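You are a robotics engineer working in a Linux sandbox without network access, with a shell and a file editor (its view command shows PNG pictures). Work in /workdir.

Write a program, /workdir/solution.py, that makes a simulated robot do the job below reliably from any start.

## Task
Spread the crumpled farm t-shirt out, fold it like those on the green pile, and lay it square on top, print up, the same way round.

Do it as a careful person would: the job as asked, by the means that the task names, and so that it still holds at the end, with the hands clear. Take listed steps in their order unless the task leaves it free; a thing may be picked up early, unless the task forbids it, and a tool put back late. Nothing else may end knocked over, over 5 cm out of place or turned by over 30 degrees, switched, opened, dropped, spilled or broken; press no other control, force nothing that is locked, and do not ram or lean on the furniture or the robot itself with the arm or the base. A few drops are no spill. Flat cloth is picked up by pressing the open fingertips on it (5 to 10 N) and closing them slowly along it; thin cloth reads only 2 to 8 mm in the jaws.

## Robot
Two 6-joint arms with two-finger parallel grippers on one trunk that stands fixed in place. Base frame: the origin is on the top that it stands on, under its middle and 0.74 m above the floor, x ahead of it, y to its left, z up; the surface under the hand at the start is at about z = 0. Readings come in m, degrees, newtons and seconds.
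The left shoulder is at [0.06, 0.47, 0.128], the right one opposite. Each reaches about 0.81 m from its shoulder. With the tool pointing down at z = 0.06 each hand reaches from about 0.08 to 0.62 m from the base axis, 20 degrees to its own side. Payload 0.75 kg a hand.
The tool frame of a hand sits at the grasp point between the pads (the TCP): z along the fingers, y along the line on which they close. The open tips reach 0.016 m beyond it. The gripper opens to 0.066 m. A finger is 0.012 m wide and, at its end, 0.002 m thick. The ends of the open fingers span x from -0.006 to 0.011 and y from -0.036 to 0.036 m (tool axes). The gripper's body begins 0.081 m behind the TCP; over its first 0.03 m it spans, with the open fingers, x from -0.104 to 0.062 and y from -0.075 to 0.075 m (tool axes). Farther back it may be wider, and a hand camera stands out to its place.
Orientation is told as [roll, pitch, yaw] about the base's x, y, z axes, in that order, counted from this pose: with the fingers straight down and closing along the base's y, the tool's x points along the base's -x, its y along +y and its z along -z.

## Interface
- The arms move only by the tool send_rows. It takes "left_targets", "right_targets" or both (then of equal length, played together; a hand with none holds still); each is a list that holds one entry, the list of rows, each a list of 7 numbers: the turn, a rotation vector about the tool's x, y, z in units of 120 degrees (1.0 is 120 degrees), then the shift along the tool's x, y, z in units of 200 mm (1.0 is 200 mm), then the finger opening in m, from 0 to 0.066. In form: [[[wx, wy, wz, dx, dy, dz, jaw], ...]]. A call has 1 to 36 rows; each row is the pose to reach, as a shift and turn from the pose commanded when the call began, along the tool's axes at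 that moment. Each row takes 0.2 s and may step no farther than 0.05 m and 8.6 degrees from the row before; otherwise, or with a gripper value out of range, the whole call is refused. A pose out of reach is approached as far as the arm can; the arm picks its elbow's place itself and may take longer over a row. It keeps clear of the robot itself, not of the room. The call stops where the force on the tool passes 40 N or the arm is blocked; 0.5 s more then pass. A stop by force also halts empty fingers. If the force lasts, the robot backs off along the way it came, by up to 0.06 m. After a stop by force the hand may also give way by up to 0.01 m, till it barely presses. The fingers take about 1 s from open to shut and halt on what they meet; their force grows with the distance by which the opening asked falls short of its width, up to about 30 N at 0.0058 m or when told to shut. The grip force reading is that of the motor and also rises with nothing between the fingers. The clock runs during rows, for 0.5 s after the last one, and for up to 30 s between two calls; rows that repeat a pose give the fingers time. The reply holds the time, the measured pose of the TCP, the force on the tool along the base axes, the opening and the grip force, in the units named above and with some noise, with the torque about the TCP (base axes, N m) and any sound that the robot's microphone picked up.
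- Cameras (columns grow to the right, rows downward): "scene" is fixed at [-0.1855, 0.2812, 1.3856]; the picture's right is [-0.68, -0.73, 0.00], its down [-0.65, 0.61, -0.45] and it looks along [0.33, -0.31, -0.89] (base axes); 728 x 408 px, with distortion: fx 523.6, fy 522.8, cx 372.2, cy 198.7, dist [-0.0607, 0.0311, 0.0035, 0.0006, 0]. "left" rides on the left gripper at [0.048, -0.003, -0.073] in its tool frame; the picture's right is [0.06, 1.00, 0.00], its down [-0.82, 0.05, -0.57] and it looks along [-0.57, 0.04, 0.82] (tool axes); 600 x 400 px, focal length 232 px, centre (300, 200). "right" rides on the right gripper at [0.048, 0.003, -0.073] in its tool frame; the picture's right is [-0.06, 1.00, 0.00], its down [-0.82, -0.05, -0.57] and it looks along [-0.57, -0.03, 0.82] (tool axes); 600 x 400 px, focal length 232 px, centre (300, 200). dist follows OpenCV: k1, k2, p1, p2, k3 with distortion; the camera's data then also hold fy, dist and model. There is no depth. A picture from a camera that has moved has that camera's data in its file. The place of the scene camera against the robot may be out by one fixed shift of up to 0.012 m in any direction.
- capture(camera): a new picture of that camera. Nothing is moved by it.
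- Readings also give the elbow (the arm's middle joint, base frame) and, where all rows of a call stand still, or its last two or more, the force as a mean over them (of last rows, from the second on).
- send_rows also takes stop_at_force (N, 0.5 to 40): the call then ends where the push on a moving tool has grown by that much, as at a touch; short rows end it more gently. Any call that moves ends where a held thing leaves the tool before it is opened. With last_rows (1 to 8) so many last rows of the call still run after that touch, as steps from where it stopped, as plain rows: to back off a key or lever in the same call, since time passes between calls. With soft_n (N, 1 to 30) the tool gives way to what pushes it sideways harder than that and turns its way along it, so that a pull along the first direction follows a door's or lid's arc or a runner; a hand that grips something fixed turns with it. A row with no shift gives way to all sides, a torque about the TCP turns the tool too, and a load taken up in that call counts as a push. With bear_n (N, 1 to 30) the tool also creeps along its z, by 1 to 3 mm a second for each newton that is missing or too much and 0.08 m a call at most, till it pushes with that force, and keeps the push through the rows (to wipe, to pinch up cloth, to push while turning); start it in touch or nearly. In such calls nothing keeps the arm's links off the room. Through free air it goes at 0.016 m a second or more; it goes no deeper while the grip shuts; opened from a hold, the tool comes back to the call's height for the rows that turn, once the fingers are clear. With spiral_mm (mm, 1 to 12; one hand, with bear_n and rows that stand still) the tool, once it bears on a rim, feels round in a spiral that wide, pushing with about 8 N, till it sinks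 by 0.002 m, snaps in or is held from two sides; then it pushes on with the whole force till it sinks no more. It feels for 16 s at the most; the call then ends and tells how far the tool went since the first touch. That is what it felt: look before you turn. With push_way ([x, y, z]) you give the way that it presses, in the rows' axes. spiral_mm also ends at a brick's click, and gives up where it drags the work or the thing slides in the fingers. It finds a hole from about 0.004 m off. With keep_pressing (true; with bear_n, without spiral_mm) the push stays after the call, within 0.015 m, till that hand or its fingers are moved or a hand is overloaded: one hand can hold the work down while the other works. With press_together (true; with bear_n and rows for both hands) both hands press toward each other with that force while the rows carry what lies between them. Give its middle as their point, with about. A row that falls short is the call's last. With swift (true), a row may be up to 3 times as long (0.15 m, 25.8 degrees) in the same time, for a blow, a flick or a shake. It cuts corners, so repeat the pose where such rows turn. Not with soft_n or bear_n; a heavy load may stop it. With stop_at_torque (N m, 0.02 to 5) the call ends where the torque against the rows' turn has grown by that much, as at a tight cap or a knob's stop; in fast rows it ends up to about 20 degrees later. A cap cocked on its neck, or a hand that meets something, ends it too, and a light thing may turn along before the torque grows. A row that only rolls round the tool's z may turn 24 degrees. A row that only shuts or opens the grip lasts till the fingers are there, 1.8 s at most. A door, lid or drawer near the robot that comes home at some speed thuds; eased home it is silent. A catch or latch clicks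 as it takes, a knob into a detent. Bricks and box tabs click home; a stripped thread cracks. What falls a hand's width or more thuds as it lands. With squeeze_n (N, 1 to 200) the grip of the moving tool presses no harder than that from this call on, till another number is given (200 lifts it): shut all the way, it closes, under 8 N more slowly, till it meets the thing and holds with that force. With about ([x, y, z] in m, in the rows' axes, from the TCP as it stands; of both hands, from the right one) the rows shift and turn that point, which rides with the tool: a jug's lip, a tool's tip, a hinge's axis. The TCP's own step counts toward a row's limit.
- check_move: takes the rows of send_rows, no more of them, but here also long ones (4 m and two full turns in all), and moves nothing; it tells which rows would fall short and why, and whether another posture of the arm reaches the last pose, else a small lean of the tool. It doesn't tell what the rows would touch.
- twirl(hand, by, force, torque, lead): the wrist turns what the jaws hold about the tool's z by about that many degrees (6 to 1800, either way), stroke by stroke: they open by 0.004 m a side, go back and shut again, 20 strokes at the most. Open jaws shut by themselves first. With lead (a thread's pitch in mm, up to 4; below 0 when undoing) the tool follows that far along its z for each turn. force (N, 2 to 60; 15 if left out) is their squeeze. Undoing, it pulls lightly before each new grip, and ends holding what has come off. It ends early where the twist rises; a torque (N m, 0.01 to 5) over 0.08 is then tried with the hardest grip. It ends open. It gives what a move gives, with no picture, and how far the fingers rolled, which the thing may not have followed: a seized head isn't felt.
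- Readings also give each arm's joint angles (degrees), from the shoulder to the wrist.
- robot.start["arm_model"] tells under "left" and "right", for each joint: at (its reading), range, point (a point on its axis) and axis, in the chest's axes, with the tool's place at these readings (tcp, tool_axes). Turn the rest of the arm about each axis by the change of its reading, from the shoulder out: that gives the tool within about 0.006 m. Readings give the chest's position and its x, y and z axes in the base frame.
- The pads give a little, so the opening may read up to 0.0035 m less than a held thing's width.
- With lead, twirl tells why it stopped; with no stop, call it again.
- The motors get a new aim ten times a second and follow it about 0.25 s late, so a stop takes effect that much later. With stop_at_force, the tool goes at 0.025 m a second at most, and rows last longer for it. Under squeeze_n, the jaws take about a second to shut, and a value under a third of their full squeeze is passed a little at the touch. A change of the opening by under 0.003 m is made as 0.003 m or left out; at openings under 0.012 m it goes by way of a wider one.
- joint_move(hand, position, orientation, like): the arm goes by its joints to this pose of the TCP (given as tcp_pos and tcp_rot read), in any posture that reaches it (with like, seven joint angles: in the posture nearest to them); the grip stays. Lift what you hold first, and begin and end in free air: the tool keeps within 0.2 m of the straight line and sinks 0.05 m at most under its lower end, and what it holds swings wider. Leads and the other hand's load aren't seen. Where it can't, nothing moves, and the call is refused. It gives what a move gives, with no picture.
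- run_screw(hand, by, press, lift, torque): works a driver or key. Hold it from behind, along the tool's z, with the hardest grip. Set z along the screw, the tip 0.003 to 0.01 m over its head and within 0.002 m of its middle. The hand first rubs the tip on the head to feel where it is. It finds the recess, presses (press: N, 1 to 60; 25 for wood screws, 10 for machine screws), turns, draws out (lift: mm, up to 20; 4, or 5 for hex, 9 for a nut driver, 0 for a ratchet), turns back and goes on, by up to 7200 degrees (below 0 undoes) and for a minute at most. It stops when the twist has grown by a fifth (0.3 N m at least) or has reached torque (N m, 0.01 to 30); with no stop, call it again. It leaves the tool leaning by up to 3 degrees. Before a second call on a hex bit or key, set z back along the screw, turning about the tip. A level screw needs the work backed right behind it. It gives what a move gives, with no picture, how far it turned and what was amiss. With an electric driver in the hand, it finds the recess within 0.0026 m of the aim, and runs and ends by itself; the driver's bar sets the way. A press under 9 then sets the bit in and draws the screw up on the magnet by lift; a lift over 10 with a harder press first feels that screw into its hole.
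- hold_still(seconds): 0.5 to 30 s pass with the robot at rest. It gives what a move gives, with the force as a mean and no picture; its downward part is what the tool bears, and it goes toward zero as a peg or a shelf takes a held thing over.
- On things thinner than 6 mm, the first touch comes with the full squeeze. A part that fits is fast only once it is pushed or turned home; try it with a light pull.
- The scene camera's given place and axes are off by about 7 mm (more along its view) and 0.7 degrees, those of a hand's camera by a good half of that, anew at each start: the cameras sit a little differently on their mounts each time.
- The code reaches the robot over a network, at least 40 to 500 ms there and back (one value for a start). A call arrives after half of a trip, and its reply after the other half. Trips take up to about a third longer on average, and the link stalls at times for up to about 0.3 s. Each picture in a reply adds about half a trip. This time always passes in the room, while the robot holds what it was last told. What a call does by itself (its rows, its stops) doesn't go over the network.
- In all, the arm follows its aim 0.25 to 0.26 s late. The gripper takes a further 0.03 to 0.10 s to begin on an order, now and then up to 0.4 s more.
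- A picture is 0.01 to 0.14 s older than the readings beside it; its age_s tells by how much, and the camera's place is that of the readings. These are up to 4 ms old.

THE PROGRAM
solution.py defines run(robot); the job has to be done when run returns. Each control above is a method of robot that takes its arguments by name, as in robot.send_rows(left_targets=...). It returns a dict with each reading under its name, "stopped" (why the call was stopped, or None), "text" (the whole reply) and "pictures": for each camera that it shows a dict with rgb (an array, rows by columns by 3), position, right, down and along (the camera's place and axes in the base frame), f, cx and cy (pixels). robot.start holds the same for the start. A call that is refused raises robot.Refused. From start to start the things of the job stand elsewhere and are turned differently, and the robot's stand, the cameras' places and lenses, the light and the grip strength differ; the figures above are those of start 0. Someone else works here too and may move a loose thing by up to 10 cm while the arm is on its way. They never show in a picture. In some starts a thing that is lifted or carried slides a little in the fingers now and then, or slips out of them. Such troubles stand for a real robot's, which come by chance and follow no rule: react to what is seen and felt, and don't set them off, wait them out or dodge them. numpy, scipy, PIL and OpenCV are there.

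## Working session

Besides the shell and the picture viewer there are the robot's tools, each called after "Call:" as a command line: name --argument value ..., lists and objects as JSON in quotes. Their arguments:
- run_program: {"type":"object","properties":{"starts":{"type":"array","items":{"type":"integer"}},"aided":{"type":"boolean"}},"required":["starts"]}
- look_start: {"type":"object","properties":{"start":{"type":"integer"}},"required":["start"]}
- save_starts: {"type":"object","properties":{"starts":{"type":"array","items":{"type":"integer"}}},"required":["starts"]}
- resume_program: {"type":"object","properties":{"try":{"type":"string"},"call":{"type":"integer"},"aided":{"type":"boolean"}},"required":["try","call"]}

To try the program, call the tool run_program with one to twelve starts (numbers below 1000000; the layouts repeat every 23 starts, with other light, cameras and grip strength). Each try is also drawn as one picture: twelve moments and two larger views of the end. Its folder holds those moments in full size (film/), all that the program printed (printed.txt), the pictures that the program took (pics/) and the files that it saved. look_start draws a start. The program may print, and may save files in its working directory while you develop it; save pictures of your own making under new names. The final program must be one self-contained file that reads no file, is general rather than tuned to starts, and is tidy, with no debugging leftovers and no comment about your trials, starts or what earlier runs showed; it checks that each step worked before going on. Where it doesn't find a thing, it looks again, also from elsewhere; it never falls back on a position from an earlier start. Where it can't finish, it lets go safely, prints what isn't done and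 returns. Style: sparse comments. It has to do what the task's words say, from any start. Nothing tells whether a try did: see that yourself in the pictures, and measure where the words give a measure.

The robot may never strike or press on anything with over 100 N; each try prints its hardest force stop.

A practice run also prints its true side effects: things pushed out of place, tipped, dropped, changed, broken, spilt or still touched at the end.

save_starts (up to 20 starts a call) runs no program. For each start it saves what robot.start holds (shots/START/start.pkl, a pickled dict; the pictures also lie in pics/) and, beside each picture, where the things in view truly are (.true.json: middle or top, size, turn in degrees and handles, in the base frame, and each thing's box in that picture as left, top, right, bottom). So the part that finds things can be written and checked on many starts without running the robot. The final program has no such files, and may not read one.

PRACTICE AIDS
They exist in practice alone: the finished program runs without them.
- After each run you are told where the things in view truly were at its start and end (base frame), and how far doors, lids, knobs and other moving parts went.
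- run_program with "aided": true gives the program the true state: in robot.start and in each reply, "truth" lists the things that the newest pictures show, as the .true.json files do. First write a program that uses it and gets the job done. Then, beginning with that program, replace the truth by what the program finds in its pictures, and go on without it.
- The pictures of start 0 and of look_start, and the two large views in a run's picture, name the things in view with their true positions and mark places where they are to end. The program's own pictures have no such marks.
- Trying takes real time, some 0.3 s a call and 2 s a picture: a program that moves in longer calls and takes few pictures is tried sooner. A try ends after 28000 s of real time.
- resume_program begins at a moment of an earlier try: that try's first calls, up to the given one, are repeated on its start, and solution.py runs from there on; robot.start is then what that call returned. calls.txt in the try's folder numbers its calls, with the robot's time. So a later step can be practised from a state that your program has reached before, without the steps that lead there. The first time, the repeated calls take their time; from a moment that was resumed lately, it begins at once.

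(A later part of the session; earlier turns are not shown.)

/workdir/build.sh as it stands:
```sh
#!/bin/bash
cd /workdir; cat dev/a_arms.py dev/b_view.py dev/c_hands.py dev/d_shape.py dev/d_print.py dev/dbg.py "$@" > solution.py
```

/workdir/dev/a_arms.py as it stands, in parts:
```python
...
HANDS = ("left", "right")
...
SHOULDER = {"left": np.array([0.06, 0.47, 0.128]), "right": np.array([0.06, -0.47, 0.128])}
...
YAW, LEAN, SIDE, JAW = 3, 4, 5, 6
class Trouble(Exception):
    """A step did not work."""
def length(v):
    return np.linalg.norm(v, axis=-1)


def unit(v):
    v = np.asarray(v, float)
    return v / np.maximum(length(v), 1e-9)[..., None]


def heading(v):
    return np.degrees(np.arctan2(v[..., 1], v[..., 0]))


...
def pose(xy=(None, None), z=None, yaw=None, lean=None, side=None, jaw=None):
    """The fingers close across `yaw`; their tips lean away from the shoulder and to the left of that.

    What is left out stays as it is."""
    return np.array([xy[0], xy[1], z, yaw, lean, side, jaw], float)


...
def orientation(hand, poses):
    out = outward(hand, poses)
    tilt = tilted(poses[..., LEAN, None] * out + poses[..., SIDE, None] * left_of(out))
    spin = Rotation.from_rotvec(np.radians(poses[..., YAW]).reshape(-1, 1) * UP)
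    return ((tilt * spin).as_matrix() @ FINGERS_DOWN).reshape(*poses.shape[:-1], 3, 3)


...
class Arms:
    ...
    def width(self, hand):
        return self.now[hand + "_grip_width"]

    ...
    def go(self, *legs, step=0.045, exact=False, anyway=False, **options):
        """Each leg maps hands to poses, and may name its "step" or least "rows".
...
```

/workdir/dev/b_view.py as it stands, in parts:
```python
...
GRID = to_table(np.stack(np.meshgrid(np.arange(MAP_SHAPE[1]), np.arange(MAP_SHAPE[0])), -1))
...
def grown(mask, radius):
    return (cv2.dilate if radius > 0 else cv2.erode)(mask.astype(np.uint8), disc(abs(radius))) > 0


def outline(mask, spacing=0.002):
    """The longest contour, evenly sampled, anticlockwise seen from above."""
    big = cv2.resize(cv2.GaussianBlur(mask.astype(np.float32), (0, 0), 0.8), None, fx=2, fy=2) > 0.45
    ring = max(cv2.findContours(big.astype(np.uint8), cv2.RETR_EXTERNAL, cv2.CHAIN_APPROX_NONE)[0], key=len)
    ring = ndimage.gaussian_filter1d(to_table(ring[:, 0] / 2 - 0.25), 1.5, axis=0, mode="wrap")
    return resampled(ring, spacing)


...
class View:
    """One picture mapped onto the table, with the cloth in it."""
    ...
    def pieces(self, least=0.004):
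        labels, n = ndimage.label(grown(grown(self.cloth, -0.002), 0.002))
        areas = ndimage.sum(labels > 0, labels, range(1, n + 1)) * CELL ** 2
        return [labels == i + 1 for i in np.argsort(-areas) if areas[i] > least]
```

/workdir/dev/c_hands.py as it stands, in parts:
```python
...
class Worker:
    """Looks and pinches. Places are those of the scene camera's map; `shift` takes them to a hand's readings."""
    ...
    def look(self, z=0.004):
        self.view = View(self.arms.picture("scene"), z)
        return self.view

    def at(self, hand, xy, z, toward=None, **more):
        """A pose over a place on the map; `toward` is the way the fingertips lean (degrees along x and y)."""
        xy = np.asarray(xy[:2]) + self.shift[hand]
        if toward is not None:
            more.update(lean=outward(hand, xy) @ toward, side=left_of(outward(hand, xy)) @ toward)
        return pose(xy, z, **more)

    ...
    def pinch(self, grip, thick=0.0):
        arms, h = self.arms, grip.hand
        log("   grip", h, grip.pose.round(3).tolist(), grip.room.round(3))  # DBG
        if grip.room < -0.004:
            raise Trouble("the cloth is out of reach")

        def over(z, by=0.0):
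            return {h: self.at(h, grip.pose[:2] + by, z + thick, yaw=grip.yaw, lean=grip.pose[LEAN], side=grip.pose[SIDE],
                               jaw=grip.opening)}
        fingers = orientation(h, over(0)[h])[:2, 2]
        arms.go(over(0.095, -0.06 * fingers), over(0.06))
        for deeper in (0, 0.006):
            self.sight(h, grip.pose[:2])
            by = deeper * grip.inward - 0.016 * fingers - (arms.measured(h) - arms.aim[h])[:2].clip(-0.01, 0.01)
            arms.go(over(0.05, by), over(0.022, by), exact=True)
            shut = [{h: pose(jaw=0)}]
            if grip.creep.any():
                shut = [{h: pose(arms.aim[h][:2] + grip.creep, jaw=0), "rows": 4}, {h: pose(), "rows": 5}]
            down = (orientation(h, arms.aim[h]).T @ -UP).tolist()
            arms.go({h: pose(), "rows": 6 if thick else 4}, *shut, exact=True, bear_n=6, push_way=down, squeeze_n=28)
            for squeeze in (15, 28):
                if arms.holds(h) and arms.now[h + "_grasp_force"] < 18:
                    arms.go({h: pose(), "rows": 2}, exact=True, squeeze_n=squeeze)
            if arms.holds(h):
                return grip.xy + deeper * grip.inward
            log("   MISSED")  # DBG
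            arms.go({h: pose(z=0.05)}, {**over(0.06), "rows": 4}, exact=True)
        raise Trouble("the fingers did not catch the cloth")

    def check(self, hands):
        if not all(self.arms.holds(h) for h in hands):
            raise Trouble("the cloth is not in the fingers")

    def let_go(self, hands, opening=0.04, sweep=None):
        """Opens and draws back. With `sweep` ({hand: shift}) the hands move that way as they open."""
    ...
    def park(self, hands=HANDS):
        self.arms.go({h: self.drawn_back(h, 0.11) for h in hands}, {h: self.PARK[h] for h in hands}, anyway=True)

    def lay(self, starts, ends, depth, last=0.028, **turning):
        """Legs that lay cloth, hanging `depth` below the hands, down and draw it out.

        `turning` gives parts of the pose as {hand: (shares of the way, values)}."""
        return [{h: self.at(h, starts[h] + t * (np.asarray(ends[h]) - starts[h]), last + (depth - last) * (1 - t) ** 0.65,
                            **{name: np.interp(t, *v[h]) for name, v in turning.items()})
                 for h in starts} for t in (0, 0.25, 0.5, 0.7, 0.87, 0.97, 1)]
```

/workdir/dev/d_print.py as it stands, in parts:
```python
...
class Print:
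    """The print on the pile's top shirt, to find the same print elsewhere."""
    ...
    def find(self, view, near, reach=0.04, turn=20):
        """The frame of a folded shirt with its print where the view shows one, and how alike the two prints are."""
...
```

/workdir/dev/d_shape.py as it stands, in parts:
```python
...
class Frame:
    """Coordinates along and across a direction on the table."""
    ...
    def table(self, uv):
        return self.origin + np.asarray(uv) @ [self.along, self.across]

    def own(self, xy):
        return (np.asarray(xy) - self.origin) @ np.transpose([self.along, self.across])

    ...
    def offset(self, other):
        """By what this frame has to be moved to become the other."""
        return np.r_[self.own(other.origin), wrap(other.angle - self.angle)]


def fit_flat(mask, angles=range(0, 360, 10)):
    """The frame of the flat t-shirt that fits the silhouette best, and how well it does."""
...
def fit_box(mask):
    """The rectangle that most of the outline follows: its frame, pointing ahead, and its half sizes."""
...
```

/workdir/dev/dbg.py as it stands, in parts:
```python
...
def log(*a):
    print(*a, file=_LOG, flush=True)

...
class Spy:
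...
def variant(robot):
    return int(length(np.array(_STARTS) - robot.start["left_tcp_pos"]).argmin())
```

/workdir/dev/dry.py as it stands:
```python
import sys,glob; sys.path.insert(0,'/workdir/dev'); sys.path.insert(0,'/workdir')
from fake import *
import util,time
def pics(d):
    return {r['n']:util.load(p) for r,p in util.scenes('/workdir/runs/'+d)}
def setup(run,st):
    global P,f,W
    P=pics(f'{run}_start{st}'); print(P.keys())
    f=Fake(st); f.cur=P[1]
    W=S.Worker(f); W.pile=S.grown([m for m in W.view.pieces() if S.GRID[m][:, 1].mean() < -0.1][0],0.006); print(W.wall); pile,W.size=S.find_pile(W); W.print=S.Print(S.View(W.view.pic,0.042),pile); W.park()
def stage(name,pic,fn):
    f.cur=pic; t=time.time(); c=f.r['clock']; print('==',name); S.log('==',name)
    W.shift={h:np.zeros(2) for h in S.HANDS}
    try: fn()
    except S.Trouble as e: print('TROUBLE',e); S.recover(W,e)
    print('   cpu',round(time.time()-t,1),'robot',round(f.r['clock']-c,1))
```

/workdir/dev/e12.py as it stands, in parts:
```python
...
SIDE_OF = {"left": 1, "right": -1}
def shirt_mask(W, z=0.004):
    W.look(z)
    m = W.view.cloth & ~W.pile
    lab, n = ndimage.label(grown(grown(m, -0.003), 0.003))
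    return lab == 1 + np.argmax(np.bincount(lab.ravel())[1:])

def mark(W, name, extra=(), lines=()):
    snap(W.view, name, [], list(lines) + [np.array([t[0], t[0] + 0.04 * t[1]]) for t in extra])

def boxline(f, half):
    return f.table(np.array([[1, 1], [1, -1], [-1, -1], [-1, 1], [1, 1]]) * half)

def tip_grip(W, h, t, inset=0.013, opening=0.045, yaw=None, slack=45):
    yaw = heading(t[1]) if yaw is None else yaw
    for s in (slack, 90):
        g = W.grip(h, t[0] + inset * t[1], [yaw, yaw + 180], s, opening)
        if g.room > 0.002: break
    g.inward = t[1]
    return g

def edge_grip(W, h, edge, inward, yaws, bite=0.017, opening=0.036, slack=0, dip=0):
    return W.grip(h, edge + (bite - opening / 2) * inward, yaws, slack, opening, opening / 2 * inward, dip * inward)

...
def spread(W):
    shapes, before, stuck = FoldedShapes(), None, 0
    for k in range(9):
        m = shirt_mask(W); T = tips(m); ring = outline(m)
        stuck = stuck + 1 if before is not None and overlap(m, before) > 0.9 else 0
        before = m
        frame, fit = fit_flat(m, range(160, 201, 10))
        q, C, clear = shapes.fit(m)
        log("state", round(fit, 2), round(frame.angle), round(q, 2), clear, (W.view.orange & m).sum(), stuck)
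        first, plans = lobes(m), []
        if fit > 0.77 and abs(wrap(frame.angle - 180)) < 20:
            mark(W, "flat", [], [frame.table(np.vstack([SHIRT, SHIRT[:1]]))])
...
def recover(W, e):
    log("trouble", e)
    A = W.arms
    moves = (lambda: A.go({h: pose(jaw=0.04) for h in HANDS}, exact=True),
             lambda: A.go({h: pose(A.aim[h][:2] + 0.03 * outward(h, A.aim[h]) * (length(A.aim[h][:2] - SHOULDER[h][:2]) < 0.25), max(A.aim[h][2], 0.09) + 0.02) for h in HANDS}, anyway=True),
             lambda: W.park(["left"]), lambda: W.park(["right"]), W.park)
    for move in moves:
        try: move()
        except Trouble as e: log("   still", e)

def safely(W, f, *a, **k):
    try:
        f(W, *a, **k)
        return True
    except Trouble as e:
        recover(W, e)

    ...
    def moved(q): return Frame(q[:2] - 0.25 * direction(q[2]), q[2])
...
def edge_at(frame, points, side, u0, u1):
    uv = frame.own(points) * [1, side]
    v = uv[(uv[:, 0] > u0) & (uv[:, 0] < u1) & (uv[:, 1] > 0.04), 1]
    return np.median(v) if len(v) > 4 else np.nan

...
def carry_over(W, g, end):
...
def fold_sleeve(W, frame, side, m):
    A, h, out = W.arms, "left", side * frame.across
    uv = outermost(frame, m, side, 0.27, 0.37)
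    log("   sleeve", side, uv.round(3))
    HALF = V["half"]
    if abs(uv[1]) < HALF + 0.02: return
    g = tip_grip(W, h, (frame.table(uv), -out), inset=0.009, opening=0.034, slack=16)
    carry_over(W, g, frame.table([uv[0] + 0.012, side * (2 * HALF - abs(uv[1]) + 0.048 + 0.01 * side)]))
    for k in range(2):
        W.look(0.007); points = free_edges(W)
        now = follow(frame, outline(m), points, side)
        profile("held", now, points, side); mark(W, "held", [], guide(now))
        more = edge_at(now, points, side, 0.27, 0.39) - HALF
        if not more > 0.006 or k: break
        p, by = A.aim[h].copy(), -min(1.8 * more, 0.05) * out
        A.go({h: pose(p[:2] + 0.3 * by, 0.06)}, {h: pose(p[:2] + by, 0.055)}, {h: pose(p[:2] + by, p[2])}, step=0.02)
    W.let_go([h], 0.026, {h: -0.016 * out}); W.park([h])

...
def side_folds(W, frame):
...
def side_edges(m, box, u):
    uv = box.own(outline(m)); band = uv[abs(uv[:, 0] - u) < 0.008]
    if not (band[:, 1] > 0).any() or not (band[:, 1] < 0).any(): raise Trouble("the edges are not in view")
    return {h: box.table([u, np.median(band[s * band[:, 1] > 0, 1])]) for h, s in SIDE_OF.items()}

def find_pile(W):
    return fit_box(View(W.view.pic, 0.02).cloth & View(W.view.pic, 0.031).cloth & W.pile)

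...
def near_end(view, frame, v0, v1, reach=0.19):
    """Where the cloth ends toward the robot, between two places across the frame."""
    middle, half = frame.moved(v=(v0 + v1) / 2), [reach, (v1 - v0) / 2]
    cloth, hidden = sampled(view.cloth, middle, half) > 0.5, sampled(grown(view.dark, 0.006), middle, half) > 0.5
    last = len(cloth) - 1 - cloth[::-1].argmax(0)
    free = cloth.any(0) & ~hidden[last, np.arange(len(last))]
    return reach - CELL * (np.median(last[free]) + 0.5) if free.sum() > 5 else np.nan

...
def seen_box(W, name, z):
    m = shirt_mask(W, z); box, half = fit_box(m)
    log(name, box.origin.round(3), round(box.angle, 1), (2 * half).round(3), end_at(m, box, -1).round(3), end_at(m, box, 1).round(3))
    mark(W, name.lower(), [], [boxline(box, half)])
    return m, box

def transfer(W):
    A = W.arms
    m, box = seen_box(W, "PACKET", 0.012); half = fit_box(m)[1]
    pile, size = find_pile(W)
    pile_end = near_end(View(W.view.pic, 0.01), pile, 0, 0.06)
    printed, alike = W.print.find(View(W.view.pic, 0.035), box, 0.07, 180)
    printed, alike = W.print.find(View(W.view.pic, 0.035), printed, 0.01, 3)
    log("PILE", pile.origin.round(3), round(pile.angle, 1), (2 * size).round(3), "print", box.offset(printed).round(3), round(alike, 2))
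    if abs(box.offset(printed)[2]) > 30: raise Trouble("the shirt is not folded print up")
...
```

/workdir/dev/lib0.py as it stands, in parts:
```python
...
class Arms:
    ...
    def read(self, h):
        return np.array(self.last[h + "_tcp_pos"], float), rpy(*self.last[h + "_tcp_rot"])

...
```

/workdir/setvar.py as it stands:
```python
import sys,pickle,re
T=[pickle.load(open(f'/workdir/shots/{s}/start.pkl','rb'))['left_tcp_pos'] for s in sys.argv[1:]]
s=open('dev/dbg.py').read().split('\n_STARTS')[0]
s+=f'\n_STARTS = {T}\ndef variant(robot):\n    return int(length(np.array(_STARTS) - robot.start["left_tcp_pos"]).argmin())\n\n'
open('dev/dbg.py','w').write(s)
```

```bash
cd /workdir && python3 - <<'EOF'
s=open('dev/e12.py').read()
a=s.index('def transfer(W):')
s=s[:a]+'''def transfer(W, gap, trial=False):
    A = W.arms
    m, box = seen_box(W, "PACKET", 0.012); half = fit_box(m)[1]
    pile, size = find_pile(W)
    pile_end = near_end(View(W.view.pic, 0.01), pile, 0, 0.06)
    printed, alike = W.print.find(View(W.view.pic, 0.035), box, 0.07, 180)
    printed, alike = W.print.find(View(W.view.pic, 0.035), printed, 0.01, 3)
    log("PILE", pile.origin.round(3), round(pile.angle, 1), (2 * size).round(3), "print", box.offset(printed).round(3), round(alike, 2), "gap", gap)
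    if abs(box.offset(printed)[2]) > 30: raise Trouble("the shirt is not folded print up")
    u = gap - half[0]
    if box.origin[0] + u > 0.4:
        log("   far", round(box.origin[0] + u, 3))
    edges = side_edges(m, box, u)
    inward = unit(edges["left"] - edges["right"])
    yaw = {"left": 0, "right": 180}
    got = {}
    for h, dip in (("right", 13), ("left", 19)):
        got[h] = W.pinch(edge_grip(W, h, edges[h], -SIDE_OF[h] * inward, [heading(inward) - 90 + yaw[h]], 0.025, 0.042, 8, dip), 0.016)
        if h == "right":
            p = A.aim[h]; A.go({h: pose(p[:2] - 0.005 * inward, p[2] + 0.004, lean=max(p[LEAN], 22))})
    d = length(got["left"] - got["right"]) + V["slack"]
    plain = np.r_[u, box.own((edges["left"] + edges["right"]) / 2)[1], 0]
    hold = plain.copy()
    pitch0 = {h: pitch(W, h, box) for h in HANDS}
    log("   HELD", round(d, 3), {h: round(pitch0[h]) for h in HANDS}, [round(A.width(h), 4) for h in HANDS])
    def held(f, z, right, left, sag=0.0, back=0.0):
        grips, leg = f.moved(*hold), {}
        for (h, s), lean, droop, last in zip(SIDE_OF.items(), (left, right), (0.022, 0.007), (-8, -24)):
            pitched = pitch0[h] + back * (last - pitch0[h])
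            leg[h] = W.at(h, grips.table([-0.012 * np.radians(pitched - pitch0[h]), s * d / 2]), z + sag * droop,
                          toward=-s * lean * f.across + pitched * f.along, yaw=f.angle + yaw[h])
        leg["right"][1] = max(leg["right"][1], -0.33)
        return leg
    def steer(name, f, z):
        W.look(z); mark(W, name, [], [boxline(pile, size), boxline(f, half)])
        now, alike = W.print.find(W.view, f.moved(*box.offset(printed)))
        now = now.moved(*printed.offset(box))
        log("   SEEN", name, f.offset(now).round(3), round(alike, 2), "hold", (hold - plain).round(3), [np.degrees(np.arcsin(orientation(h, A.aim[h])[:2, 2])).round() for h in HANDS])
        if alike > 0.55:
            hold[:] = plain + (now.offset(f.moved(*hold)) - plain).clip([-0.03, -0.025, -18], [0.03, 0.025, 18])
        return f.offset(now)
    ahead = max(-box.own(pile.origin)[0], size[0] + half[0] + 0.035)
    start = pile.moved(min(ahead, W.wall - 0.03 - half[0] - pile.origin[0]))
    mid = Frame([start.origin[0], (box.origin[1] + start.origin[1]) / 2], pile.angle)
    A.go(held(box, 0.04, 18, 22), held(mid, 0.043, 14, 28), held(start, 0.046, 0, 38, 0, 0.2), step=0.025)
    W.check(HANDS)
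    steer("slid", start, 0.04)
    high = 0.105 + 0.35 * gap
    def over(past): return pile.moved(size[0] - past - u)
    low = 0.076 + 0.08 * gap
    hop = [held(over(-gap - 0.01), high, 0, 36, 1, 0.5), held(pile.moved(0.055), high, 0, 36, 1, 0.9), held(pile.moved(0.028), low, -2, 36, 0.8, 1)]
    if V["swift"]:
        A.go(*hop, step=0.135, swift=True)
    else:
        A.go(*hop[:2], step=0.048)
        W.look(0.1); mark(W, "air", [], [boxline(pile, size)])
        A.go(hop[2], step=0.03)
    W.check(HANDS)
    steer("short", pile.moved(0.028), 0.077)
    drift = near_end(View(W.view.pic, 0.01), pile, 0, 0.06) - pile_end
    log("   DRIFT", round(drift, 3))
    if -0.06 < drift < -0.005: pile = pile.moved(drift)
    A.go(held(pile.moved(0.02), low + 0.008, -2, 36, 0.8, 1), held(pile.moved(0.008), low, -2, 36, 0.8, 1), step=0.015)
    steer("near", pile.moved(0.008), 0.077)
    A.go(held(pile, 0.068, -2, 36, 0.8, 0.9), step=0.015)
    steer("there", pile, 0.077)
    if trial:
        A.go(held(pile.moved(0.02), high, 0, 36, 1, 0.8), held(start.moved(-0.04), high, 0, 36, 1, 0.4), held(start, 0.05, 0, 38, 0, 0.2), step=0.135, swift=True)
        A.go(held(mid, 0.043, 14, 28), held(Frame([start.origin[0], 0.1], pile.angle), 0.036, 18, 22), step=0.025)
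        W.let_go(HANDS, 0.034, {h: 0.024 * s * pile.across for h, s in SIDE_OF.items()}); W.park()
        return
    p = A.aim["right"].copy(); q = A.aim["left"].copy()
    A.go({"left": pose(q[:2] + 0.01 * pile.across, jaw=0.03), "right": pose(p[:2] - 0.006 * pile.across, jaw=0.03), "rows": 4},
         {"left": pose(q[:2] + 0.02 * pile.across, q[2] + 0.003), "right": pose(p[:2] - 0.011 * pile.across, p[2] + 0.012), "rows": 3}, exact=True)
    A.go({"left": pose(q[:2] + 0.04 * pile.across, q[2] + 0.04), "right": pose(p[:2] + [0.018, -0.008], p[2] + 0.045)}, {"left": pose(q[:2] + [0.06, 0.08], 0.16), "right": pose(p[:2] + [0.1, 0], 0.15)}, anyway=True); W.park()
    steer("done", pile, 0.077)
    W.look(0.05); mark(W, "end", [], [boxline(pile, size)])

def pitch(W, h, frame):
    return np.degrees(np.arcsin(orientation(h, W.arms.aim[h])[:2, 2] @ frame.along))

V = {}
def run(robot):
    robot = Spy(robot)
    W = Worker(robot); A = W.arms
    pm = [m for m in W.view.pieces() if GRID[m][:, 1].mean() < -0.1][0]
    W.pile = grown(pm, 0.006)
    pile, W.size = find_pile(W)
    W.print = Print(View(W.view.pic, 0.042), pile)
    k = variant(robot)
    gaps = ((0.105, 0.06), (0.08, 0.105), (0.06, 0.08))[k % 3]
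    V.update(top=0.135, half=0.076, tip=0.0, sleeve=0.183, swift=k // 3 % 2 == 0, slack=(0.012, 0.0)[k // 6])
    log("variant", k, {"g": gaps, **{n: V[n] for n in ("swift", "slack")}})
    frame = spread(W)
    if frame:
        side_folds(W, frame)
        safely(W, half_fold) and (safely(W, transfer, gaps[0], True) or 1) and safely(W, transfer, gaps[1])
'''
s=s.replace('''    HALF = V["half"]
    if abs(uv[1]) < HALF + 0.02: return
    g = tip_grip(W, h, (frame.table(uv), -out), inset=0.009, opening=0.034, slack=16)
    carry_over(W, g, frame.table([uv[0] + 0.012, side * (2 * HALF - abs(uv[1]) + 0.048 + 0.01 * side)]))
    for k in range(2):''','''    HALF, other = V["half"], edge_at(frame, outline(m), -side, 0.25, 0.38)
    if abs(uv[1]) < HALF + 0.02: return
    if side < 0 and other > 0:
        HALF = np.clip(HALF + 0.6 * (0.082 - other), 0.07, 0.088)
    g = tip_grip(W, h, (frame.table(uv), -out), inset=0.009, opening=0.034, slack=16)
    v = 2 * HALF - abs(uv[1]) + 0.048 + 0.01 * side + (0.02 if side > 0 and abs(uv[1]) < 0.222 else 0)
    carry_over(W, g, frame.table([uv[0] + 0.012, side * np.fmax(v, 0.03 - other)]))
    for k in range(2):''')
s=s.replace('''    moves = (lambda: A.go({h: pose(jaw=0.04) for h in HANDS}, exact=True),''','''    moves = (lambda: A.go({h: pose(z=max(A.aim[h][2], 0.02) + 0.012, jaw=0.04) for h in HANDS}, exact=True),''')
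s=s.replace("for k in range(9):\n        m = shirt_mask","for k in range(10):\n        m = shirt_mask")
open('dev/e13.py','w').write(s)
c=open('dev/c_hands.py').read()
old='''            arms.go({h: pose(), "rows": 6 if thick else 4}, *shut, exact=True, bear_n=6, push_way=down, squeeze_n=28)
'''
new='''            press = 4 if length(arms.aim[h][:2] - SHOULDER[h][:2]) < 0.25 else 6
            try:
                arms.go({h: pose(), "rows": 6 if thick else 4}, *shut, exact=True, bear_n=press, push_way=down, squeeze_n=28)
            except Trouble as e:  # DBG
                log("   PINCHSTOP", e, arms.width(h))  # DBG
                arms.go({h: pose(z=arms.aim[h][2] + 0.004, jaw=0), "rows": 5}, exact=True, squeeze_n=27)
'''
assert old in c
open('dev/c_hands.py','w').write(c.replace(old,new))
EOF
grep -n "trouble stopped" -B4 runs/018_start7/log.txt | cut -c1-420 | head -24; grep -n "trouble stopped" -B3 -A3 runs/018_start21/log.txt | cut -c1-420
```

```text
129-#90 pic left t=None ([[0.537, 0.287, 0.002], [0.53, 0.092, 0.031], [0.193, 0.173, 0.018], [0.231, 0.36, 0.002]], [0.115, 0.137, 0.002], 0.64, 0.042)
130-   sight left [-0.004  0.014] [0.012 0.006] 1.0 690.0
131-#91 send_rows t=178.0 wall=1037 stop=None [] | l p=[0.243, 0.3613, 0.0212] r=[0.6, 0.0, -92.7] F=[0.3, -1.6, 1.2] w=0.0321 g=0.0 
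132-#92 send_rows t=179.8 wall=1045 stop=stopped in row 5 (left hand): the force on the tool passed its limit at 43 N (the readings are from after the stop); the commanded pose is now the measured one ['bear_n', 'push_way', 'squeeze_n'] | l p=[0.2364, 0.362, 0.0163] r=[-0.7, -0.2, -93.4] F=[-4.1, 1.0, 4.6] w=0.0022 g=23.7 ['stops so far: 1, the hardest at 43 N', 'stopped in row 5 (left hand): the force on the tool pa
133:trouble stopped in row 5 (left hand): the force on the tool passed its limit at 43 N (the readings are from after the stop); the commanded pose is now the measured one
--
160-#111 pic left t=None ([[0.528, 0.159, 0.018], [0.528, 0.085, 0.03], [0.194, 0.173, 0.018], [0.247, 0.364, 0.003]], [0.117, 0.139, 0.002], 0.54, 0.042)
161-   sight left [0.012 0.008] [-0.006  0.012] 1.0 715.0
162-#112 send_rows t=214.6 wall=1151 stop=None [] | l p=[0.2555, 0.3671, 0.0233] r=[0.1, -0.2, -94.0] F=[-0.5, -1.2, 0.4] w=0.0348 g=0.1 ['stops so far: 2, the hardest at 49 N']
163-#113 send_rows t=216.5 wall=1158 stop=stopped in row 5 (left hand): the force on the tool passed its limit at 40 N (the readings are from after the stop); the commanded pose is now the measured one ['bear_n', 'push_way', 'squeeze_n'] | l p=[0.2516, 0.3675, 0.0163] r=[-0.7, 0.0, -94.0] F=[1.7, -0.3, 0.8] w=0.002 g=22.9 ['stops so far: 3, the hardest at 49 N', 'stopped in row 5 (left hand): the force on the tool pa
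164:trouble stopped in row 5 (left hand): the force on the tool passed its limit at 40 N (the readings are from after the stop); the commanded pose is now the measured one
230-   sight left [-0.016  0.006] [-0.018  0.01 ] 0.92 1313.0
231-#158 send_rows t=338.7 wall=1808 stop=None [] | l p=[0.1272, 0.2561, 0.0314] r=[11.8, 0.2, 177.9] F=[0.3, -0.1, 2.2] w=0.0449 g=0.1 
232-#159 send_rows t=341.1 wall=1828 stop=stopped in row 9 (left hand): the force on the tool passed its limit at 48 N (the readings are from after the stop); the commanded pose is now the measured one ['bear_n', 'push_way', 'squeeze_n'] | l p=[0.1272, 0.2613, 0.0199] r=[10.3, 0.2, 177.7] F=[0.2, -3.1, 0.7] w=0.0343 g=0.5 ['stops so far: 1, the hardest at 48 N', 'stopped in row 9 (left hand): the force on the tool pa
233:trouble stopped in row 9 (left hand): the force on the tool passed its limit at 48 N (the readings are from after the stop); the commanded pose is now the measured one
234-#160 send_rows t=342.5 wall=1841 stop=None [] | l p=[0.1271, 0.2602, 0.0206] r=[10.7, 0.1, 177.5] F=[-0.1, -0.4, 1.0] w=0.0401 g=0.1 | r p=[0.1311, 0.0937, 0.0299] r=[-23.9, -15.1, -179.6] F=[0.7, 1.2, 3.6] w=0.0391 g=0.1 ['stops so far: 1, the hardest at 48 N']
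235-#161 send_rows t=343.8 wall=1850 stop=None [] | l p=[0.1356, 0.2381, 0.1028] r=[9.6, -0.4, 177.6] F=[-0.2, -0.6, -2.0] w=0.0403 g=0.0 | r p=[0.1301, 0.0892, 0.0933] r=[-21.4, -15.5, 180.0] F=[-0.4, -0.3, -3.2] w=0.0396 g=0.0 ['stops so far: 1, the hardest at 48 N']
236-#162 send_rows t=349.8 wall=1856 stop=None [] | l p=[0.2677, 0.5463, 0.1936] r=[-0.8, 1.1, 19.1] F=[-2.4, -2.0, -2.6] w=0.0403 g=0.0 ['stops so far: 1, the hardest at 48 N']
```

```bash
cd /workdir && python3 setvar.py 0 2 3 4 5 6 9 10 13 15 17 23 && ./build.sh dev/e13.py && cat > /tmp/t4.py <<'EOF'
import sys; sys.path.insert(0,'/workdir/dev')
from dry import *
import dry,re
def at(run,st,key):
    L=open(f'/workdir/runs/{run}_start{st}/log.txt').read().split('\n')
    i=[k for k,l in enumerate(L) if l.startswith(key)][0]
    return int(L[i-1].split()[0][1:])
for run,st in (('018',12),('017',2),('017',17)):
    setup(run,st); P,f,W=dry.P,dry.f,dry.W
    for g,sw,tr in ((0.06,1,0),(0.08,0,1),(0.105,1,1),(0.105,0,0)):
        S.V.update(top=0.135,half=0.076,tip=0,swift=sw,slack=0.012)
        stage(f'transfer {g} {sw} {tr}',P[at(run,st,'PACKET')],lambda:S.transfer(W,g,tr))
EOF
python3 /tmp/t4.py 2>&1 | cut -c1-170; grep -E "HELD|grip|tight" /tmp/t/log.txt | head -40
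```

```text
dict_keys([1, 2, 12, 34, 53, 72, 91, 110, 111, 117, 121, 132, 138, 142, 151, 152, 170, 183, 185, 187, 189, 193, 194])
0.606
== transfer 0.06 1 0
   cpu 4.0 robot 36.8
== transfer 0.08 0 1
   cpu 4.7 robot 43.6
== transfer 0.105 1 1
t 112.0 rows 7 tight (0.005, 'left', 6, [0.5, -0.17, 0.05, 0.09, 66.07, 0.68, 0.0])
   cpu 4.4 robot 42.2
== transfer 0.105 0 0
   cpu 4.5 robot 38.8
dict_keys([1, 2, 12, 28, 45, 60, 61, 67, 69, 73, 82, 88, 90, 94, 103, 104, 119, 123, 134, 136, 138, 140, 144, 145])
0.6339999999999999
== transfer 0.06 1 0
   cpu 4.3 robot 37.0
== transfer 0.08 0 1
t 71.0 rows 5 tight (-0.005, 'left', 4, [0.51, -0.19, 0.05, 0.8, 74.4, 1.11, 0.0])
t 74.6 rows 14 tight (-0.002, 'left', 0, [0.51, -0.17, 0.05, 0.8, 66.76, -0.56, 0.0])
   cpu 4.7 robot 43.8
== transfer 0.105 1 1
TROUBLE the left arm has no room
   cpu 3.5 robot 41.6
== transfer 0.105 0 0
   cpu 4.7 robot 39.4
dict_keys([1, 2, 14, 31, 51, 68, 69, 75, 79, 90, 102, 106, 117, 118, 133, 137, 150, 152, 154, 156, 160, 161])
0.576
== transfer 0.06 1 0
   cpu 4.0 robot 37.0
== transfer 0.08 0 1
   cpu 3.6 robot 42.4
== transfer 0.105 1 1
   cpu 4.8 robot 41.0
== transfer 0.105 0 0
   cpu 4.1 robot 38.2
   grip right [0.4, 0.049, 0.018, 183.659, 17.6, -1.803, 0.0] 0.026
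   grip left [0.389, 0.225, 0.018, 3.659, 12.143, -14.613, 0.0] 0.043
   HELD 0.146 {'left': -1, 'right': 14} [0.002, 0.002]
   grip right [0.42, 0.049, 0.018, 183.659, 20.125, -4.471, 0.0] 0.023
   grip left [0.409, 0.227, 0.018, 3.659, 11.841, -14.859, 0.0] 0.046
   HELD 0.148 {'left': -1, 'right': 17} [0.002, 0.002]
   grip right [0.445, 0.05, 0.018, 183.659, 22.839, -6.885, 0.0] 0.018
   grip left [0.433, 0.231, 0.018, 3.659, 11.249, -15.312, 0.0] 0.035
   HELD 0.152 {'left': -1, 'right': 22} [0.002, 0.002]
   grip right [0.445, 0.05, 0.018, 183.659, 22.839, -6.885, 0.0] 0.018
   grip left [0.433, 0.231, 0.018, 3.659, 11.249, -15.312, 0.0] 0.035
   HELD 0.152 {'left': -1, 'right': 22} [0.002, 0.002]
   grip right [0.44, 0.049, 0.018, 181.986, 22.584, -7.68, 0.0] 0.02
   grip left [0.435, 0.211, 0.018, 1.986, 11.197, -15.35, 0.0] 0.058
   HELD 0.132 {'left': -1, 'right': 22} [0.002, 0.002]
   grip right [0.46, 0.048, 0.018, 181.986, 25.333, -10.16, 0.0] 0.019
   grip left [0.454, 0.214, 0.018, 1.986, 10.881, -15.575, 0.0] 0.041
   HELD 0.137 {'left': -1, 'right': 26} [0.002, 0.002]
   grip right [0.485, 0.047, 0.018, 181.986, 30.913, -15.408, 0.0] 0.021
   grip left [0.479, 0.216, 0.018, 1.986, 13.752, -13.707, 0.0] 0.024
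   HELD 0.138 {'left': 3, 'right': 31} [0.002, 0.002]
   tight left -0.018 [ 0.54  -0.184  0.05   0.802 75.605  2.873  0.   ]
   grip right [0.485, 0.047, 0.018, 181.986, 30.913, -15.408, 0.0] 0.021
   grip left [0.479, 0.216, 0.018, 1.986, 13.752, -13.707, 0.0] 0.024
   HELD 0.138 {'left': 3, 'right': 31} [0.002, 0.002]
   grip right [0.361, 0.059, 0.018, 179.563, 13.3, 2.849, 0.0] 0.022
   grip left [0.362, 0.224, 0.018, -0.437, 11.729, -14.948, 0.0] 0.039
   HELD 0.135 {'left': -1, 'right': 8} [0.002, 0.002]
   grip right [0.381, 0.059, 0.018, 179.563, 15.263, -0.214, 0.0] 0.019
   grip left [0.382, 0.224, 0.018, -0.437, 11.394, -15.204, 0.0] 0.042
   HELD 0.135 {'left': 0, 'right': 11} [0.002, 0.002]
   grip right [0.406, 0.06, 0.018, 179.563, 19.588, -6.428, 0.0] 0.021
   grip left [0.407, 0.225, 0.018, -0.437, 10.846, -15.6, 0.0] 0.028
   HELD 0.135 {'left': -1, 'right': 17} [0.002, 0.002]
   grip right [0.406, 0.06, 0.018, 179.563, 19.588, -6.428, 0.0] 0.021
   grip left [0.407, 0.225, 0.018, -0.437, 10.846, -15.6, 0.0] 0.028
   HELD 0.135 {'left': -1, 'right': 17} [0.002, 0.002]
```

```bash
cd /workdir && python3 - <<'EOF'
s=open('dev/e13.py').read()
old=s[s.index("    ahead = max(-box.own(pile.origin)[0], size[0] + half[0] + 0.035)\n"):s.index('    if V["swift"]:')]
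new='''    start = pile.moved(0.21, size[1] + half[1] + 0.03)
    mid = Frame((box.origin + start.origin) / 2, pile.angle)
    A.go(held(box, 0.04, 18, 22), held(mid, 0.043, 16, 26), held(start, 0.046, 12, 32, 0, 0.2), step=0.025)
    W.check(HANDS)
    steer("slid", start, 0.04)
    high = 0.11 + 0.35 * gap
    low = 0.076 + 0.08 * gap
    hop = [held(start.moved(-0.02, -0.02), high, 8, 34, 1, 0.5), held(pile.moved(0.065), high, 0, 36, 1, 0.9), {**held(pile.moved(0.028), low, -2, 36, 0.8, 1), "rows": 2}]
'''
s=s.replace(old,new)
old=s[s.index("        A.go(held(pile.moved(0.02), high, 0, 36, 1, 0.8)"):s.index("        W.let_go(HANDS, 0.034, {h: 0.024")]
new='''        A.go(held(pile.moved(0.03), high, 0, 36, 1, 0.8), held(start.moved(0.02), high, 8, 34, 1, 0.4), {**held(start, 0.05, 12, 32, 0, 0.2), "rows": 2}, step=0.135, swift=True)
        A.go(held(mid, 0.043, 16, 26), held(Frame([start.origin[0] + 0.03, 0.1], pile.angle), 0.036, 18, 22), step=0.025)
'''
s=s.replace(old,new)
s=s.replace('''    def over(past): return pile.moved(size[0] - past - u)\n''','')
open('dev/e13.py','w').write(s)
EOF
./build.sh dev/e13.py; V=1 python3 /tmp/t4.py 2>&1 | cut -c1-170 | sed -n '1,22p'; python3 /tmp/t4.py 2>&1 | grep -E "tight|TROUB"; grep -E "SEEN" /tmp/t/log.txt | head -5; cat /tmp/t6.py
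```

```text
dict_keys([1, 2, 12, 34, 53, 72, 91, 110, 111, 117, 121, 132, 138, 142, 151, 152, 170, 183, 185, 187, 189, 193, 194])
0.606
t 1.8 rows 5 tight (0.032, 'right', 0, [0.3, -0.47, 0.32, 0.3, -0.9, -0.0, 0.0])
== transfer 0.06 1 0
t 7.2 rows 23 tight (0.023, 'right', 22, [0.4, 0.05, 0.08, 183.66, 17.6, -1.8, 0.0])
t 8.4 rows 2 tight (0.025, 'right', 0, [0.4, 0.05, 0.07, 183.66, 17.6, -1.8, 0.0])
t 12.2 rows 15 tight (0.015, 'right', 9, [0.4, 0.07, 0.04, 183.66, 17.6, -1.8, 0.0])
t 13.2 rows 1 tight (0.033, 'right', 0, [0.4, 0.06, 0.04, 183.66, 22.0, -1.8, 0.0])
t 15.8 rows 9 tight (0.066, 'left', 8, [0.4, 0.22, 0.08, 3.66, 12.14, -14.61, 0.0])
t 17.0 rows 2 tight (0.05, 'left', 1, [0.38, 0.23, 0.04, 3.66, 12.14, -14.61, 0.0])
t 20.8 rows 15 tight (0.05, 'left', 0, [0.38, 0.23, 0.04, 3.66, 12.14, -14.61, 0.0])
t 23.4 rows 9 tight (0.021, 'left', 4, [0.35, 0.14, 0.04, 0.09, 19.06, -17.7, 0.0])
t 25.2 rows 5 tight (0.037, 'right', 2, [0.19, -0.3, 0.14, 180.09, -12.2, 16.06, 0.0])
t 26.6 rows 3 tight (0.047, 'right', 2, [0.15, -0.3, 0.09, 180.09, -13.6, 19.87, 0.0])
t 27.8 rows 2 tight (0.037, 'right', 1, [0.14, -0.31, 0.07, 180.09, -10.93, 17.06, 0.0])
t 30.0 rows 7 tight (0.025, 'right', 6, [0.14, -0.32, 0.09, 180.09, -10.93, 17.06, 0.0])
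t 31.4 rows 3 tight (0.022, 'right', 0, [0.16, -0.31, 0.12, 180.09, -10.93, 17.06, 0.0])
t 37.2 rows 25 tight (0.034, 'right', 10, [0.27, -0.36, 0.17, 116.35, -6.95, 0.0, 0.0])
   cpu 4.1 robot 35.4
== transfer 0.08 0 1
t 42.6 rows 23 tight (0.021, 'right', 22, [0.42, 0.05, 0.08, 183.66, 20.12, -4.47, 0.0])
t 43.8 rows 2 tight (0.024, 'right', 0, [0.42, 0.05, 0.07, 183.66, 20.12, -4.47, 0.0])
   SEEN slid [  0.036   0.02  -13.   ] 0.09 hold [0. 0. 0.] [array([ -6., -25.]), array([ 7., 12.])]
   SEEN short [-0.028  0.003  4.   ] 0.98 hold [0. 0. 0.] [array([ -7., -36.]), array([-24.,  -2.])]
   SEEN near [-0.008  0.003  4.   ] 0.98 hold [ 0.027 -0.002 -4.   ] [array([ -7., -36.]), array([-24.,  -2.])]
   SEEN there [0.    0.003 4.   ] 0.98 hold [ 0.03  -0.005 -8.   ] [array([ -7., -36.]), array([-20.,  -2.])]
   SEEN done [0.    0.003 4.   ] 0.98 hold [  0.029  -0.008 -12.   ] [array([0., 0.]), array([0., 0.])]
import sys; sys.path.insert(0,'/workdir/dev')
from dry import *
import dry
S.V.update(top=0.135,high=0.13,half=0.07,tip=0.014,arc=0.33,gap=0.05,start=0.025,once=False,sleeve=0.2)
setup('017',1); P,f,W=dry.P,dry.f,dry.W
stage('spread',P[sorted(P)[3]],lambda:S.spread(W))
```

```bash
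cd /workdir && python3 - <<'EOF'
s=open('dev/e13.py').read()
s=s.replace('''V = {}
def run(robot):''','''def take_off(W, pile):
    A = W.arms
    W.look(0.05)
    W.pinch(tip_grip(W, "left", (pile.table([0.06, 0.055]), -pile.across), 0, slack=16), 0.05)
    a, b = np.array([0.35, 0.52]), np.array([0.35, -0.02])
    legs = W.lay({"left": a}, {"left": b}, 0.48, lean={"left": ([0, 1], [50, 0])})
    A.go({"left": W.at("left", pile.table([0.06, 0.09]), 0.3, lean=50)}, {"left": W.at("left", (0.28, 0.02), 0.47, lean=55)}, {"left": W.at("left", (0.33, 0.33), 0.52, lean=45, yaw=-40)},
         {"left": W.at("left", a, 0.58, lean=60)}, {"left": pose(), "rows": 5}, *legs, step=0.042)
    W.let_go(["left"]); W.park()
    shirt_mask(W); mark(W, "off")

V = {}
def run(robot):''')
s=s.replace('''and safely(W, transfer, gaps[1])''','''and safely(W, transfer, gaps[1]) and safely(W, take_off, pile)''')
open('dev/e13.py','w').write(s)
EOF
./build.sh dev/e13.py; cat > /tmp/t5.py <<'EOF'
import sys; sys.path.insert(0,'/workdir/dev')
from dry import *
import dry,re
for run,st in (('018',12),('017',2)):
    setup(run,st); P,f,W=dry.P,dry.f,dry.W
    S.V.update(top=0.135,half=0.076,tip=0,swift=1,slack=0.012,sleeve=0.183)
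    pile=S.find_pile(W)[0]
    stage('off',P[max(P)],lambda:S.take_off(W,pile))
fr=S.fit_flat(S.View(P[60]['pic'] if 0 else P[60]).cloth&~W.pile,range(160,201,10))[0]
f.pics=[P[k] for k in (61,67,69,73,82,88,90,94,103,104)]
stage('sides',P[61],lambda:S.side_folds(W,fr))
EOF
V=1 python3 /tmp/t5.py 2>&1 | cut -c1-170 | head -40; grep -E "sleeve|grip" /tmp/t/log.txt
```

```text
dict_keys([1, 2, 12, 34, 53, 72, 91, 110, 111, 117, 121, 132, 138, 142, 151, 152, 170, 183, 185, 187, 189, 193, 194])
0.606
t 1.8 rows 5 tight (0.032, 'right', 0, [0.3, -0.47, 0.32, 0.3, -0.9, -0.0, 0.0])
== off
t 6.2 rows 18 tight (0.024, 'left', 17, [0.21, -0.17, 0.11, -89.9, 31.28, -6.31, 0.0])
t 7.4 rows 2 tight (0.052, 'left', 0, [0.2, -0.13, 0.1, -89.9, 27.28, -6.31, 0.0])
t 9.6 rows 7 tight (0.059, 'left', 0, [0.2, -0.13, 0.07, -89.9, 27.28, -6.31, 0.0])
t 15.8 rows 27 tight (0.036, 'left', 24, [0.34, 0.55, 0.58, -40.0, 60.0, -6.31, 0.0])
t 21.8 rows 26 tight (0.036, 'left', 0, [0.34, 0.55, 0.58, -40.0, 60.0, -6.31, 0.0])
t 22.8 rows 1 tight (0.054, 'left', 0, [0.34, 0.01, 0.03, -40.0, -0.0, -6.31, 0.0])
t 24.0 rows 2 tight (0.04, 'left', 1, [0.34, 0.01, 0.09, -40.0, -0.0, -6.31, 0.0])
t 27.4 rows 13 tight (0.033, 'left', 0, [0.34, 0.01, 0.11, -40.0, 0.0, 0.0, 0.0])
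   cpu 0.8 robot 25.6
dict_keys([1, 2, 12, 28, 45, 60, 61, 67, 69, 73, 82, 88, 90, 94, 103, 104, 119, 123, 134, 136, 138, 140, 144, 145])
0.6339999999999999
t 2.6 rows 9 tight (0.02, 'right', 0, [0.4, -0.47, 0.2, 0.5, 4.9, -0.05, 0.0])
== off
t 7.0 rows 18 tight (0.023, 'left', 17, [0.25, -0.18, 0.11, -89.25, 34.86, -8.46, 0.0])
t 8.2 rows 2 tight (0.05, 'left', 0, [0.24, -0.14, 0.1, -89.25, 30.86, -8.46, 0.0])
t 10.4 rows 7 tight (0.056, 'left', 0, [0.24, -0.14, 0.07, -89.25, 30.86, -8.46, 0.0])
t 16.6 rows 27 tight (0.036, 'left', 24, [0.34, 0.55, 0.58, -40.0, 60.0, -8.46, 0.0])
t 22.6 rows 26 tight (0.036, 'left', 0, [0.34, 0.55, 0.58, -40.0, 60.0, -8.46, 0.0])
t 23.6 rows 1 tight (0.051, 'left', 0, [0.34, 0.01, 0.03, -40.0, -0.0, -8.46, 0.0])
t 24.8 rows 2 tight (0.037, 'left', 1, [0.35, 0.01, 0.09, -40.0, -0.0, -8.46, 0.0])
t 28.4 rows 14 tight (0.031, 'left', 1, [0.35, 0.01, 0.11, -40.0, -0.0, -0.0, 0.0])
   cpu 0.7 robot 25.8
== sides
t 32.2 rows 15 tight (0.026, 'left', 13, [0.22, -0.07, 0.09, -88.28, 3.88, -0.98, 0.0])
t 33.4 rows 2 tight (0.036, 'left', 0, [0.22, -0.07, 0.05, -88.28, 3.88, -0.98, 0.0])
t 35.2 rows 5 tight (0.041, 'left', 0, [0.22, -0.07, 0.02, -88.28, 3.88, -0.98, 0.0])
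t 38.4 rows 12 tight (0.022, 'left', 11, [0.2, 0.12, 0.03, -88.28, 18.29, -11.59, 0.0])
t 40.2 rows 5 tight (0.018, 'left', 4, [0.2, 0.15, 0.03, -88.28, 18.29, -11.59, 0.0])
t 42.2 rows 6 tight (0.017, 'left', 2, [0.2, 0.16, 0.03, -88.28, 18.29, -11.59, 0.0])
t 43.2 rows 1 tight (0.044, 'left', 0, [0.2, 0.17, 0.08, -88.28, 18.29, -11.59, 0.0])
t 47.2 rows 16 tight (0.074, 'left', 0, [0.2, 0.17, 0.09, -88.28, 18.29, -5.79, 0.0])
t 51.0 rows 15 tight (0.035, 'left', 12, [0.47, 0.07, 0.1, -83.28, 16.89, -15.24, 0.0])
t 52.2 rows 2 tight (0.031, 'left', 0, [0.49, 0.02, 0.05, -88.97, 17.82, -16.08, 0.0])
t 55.6 rows 13 tight (0.035, 'left', 0, [0.49, 0.02, 0.02, -88.97, 17.82, -16.08, 0.0])
t 58.2 rows 9 tight (0.029, 'left', 3, [0.51, 0.06, 0.07, -88.97, 22.9, -28.85, 0.0])
t 60.2 rows 6 tight (0.032, 'left', 0, [0.55, 0.1, 0.03, -88.97, 25.76, -15.51, 0.0])
   grip left [0.21, -0.172, 0.018, -89.896, 27.279, -6.314, 0.0] 0.021
   grip left [0.246, -0.176, 0.018, -89.248, 30.861, -8.462, 0.0] 0.02
   sleeve 1 [0.343 0.219]
   grip left [0.216, -0.075, 0.018, -88.283, 3.878, -0.982, 0.0] 0.03
   PROFILE fold_sleeve 1 [0.55  0.141] 181.0   74  125   70   67   73   76   73
   grip left [0.484, 0.013, 0.018, -88.966, 17.821, -16.075, 0.0] 0.022
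   sleeve -1 [ 0.347 -0.203]
   grip left [0.201, 0.329, 0.018, -89.134, 0.0, 0.0, 0.0] 0.048
   PROFILE fold_sleeve -1 [0.55  0.145] 181.7   72  146  102   72   78   83   87
   grip left [0.475, 0.286, 0.018, -88.311, 0.0, 0.0, 0.0] 0.068
```

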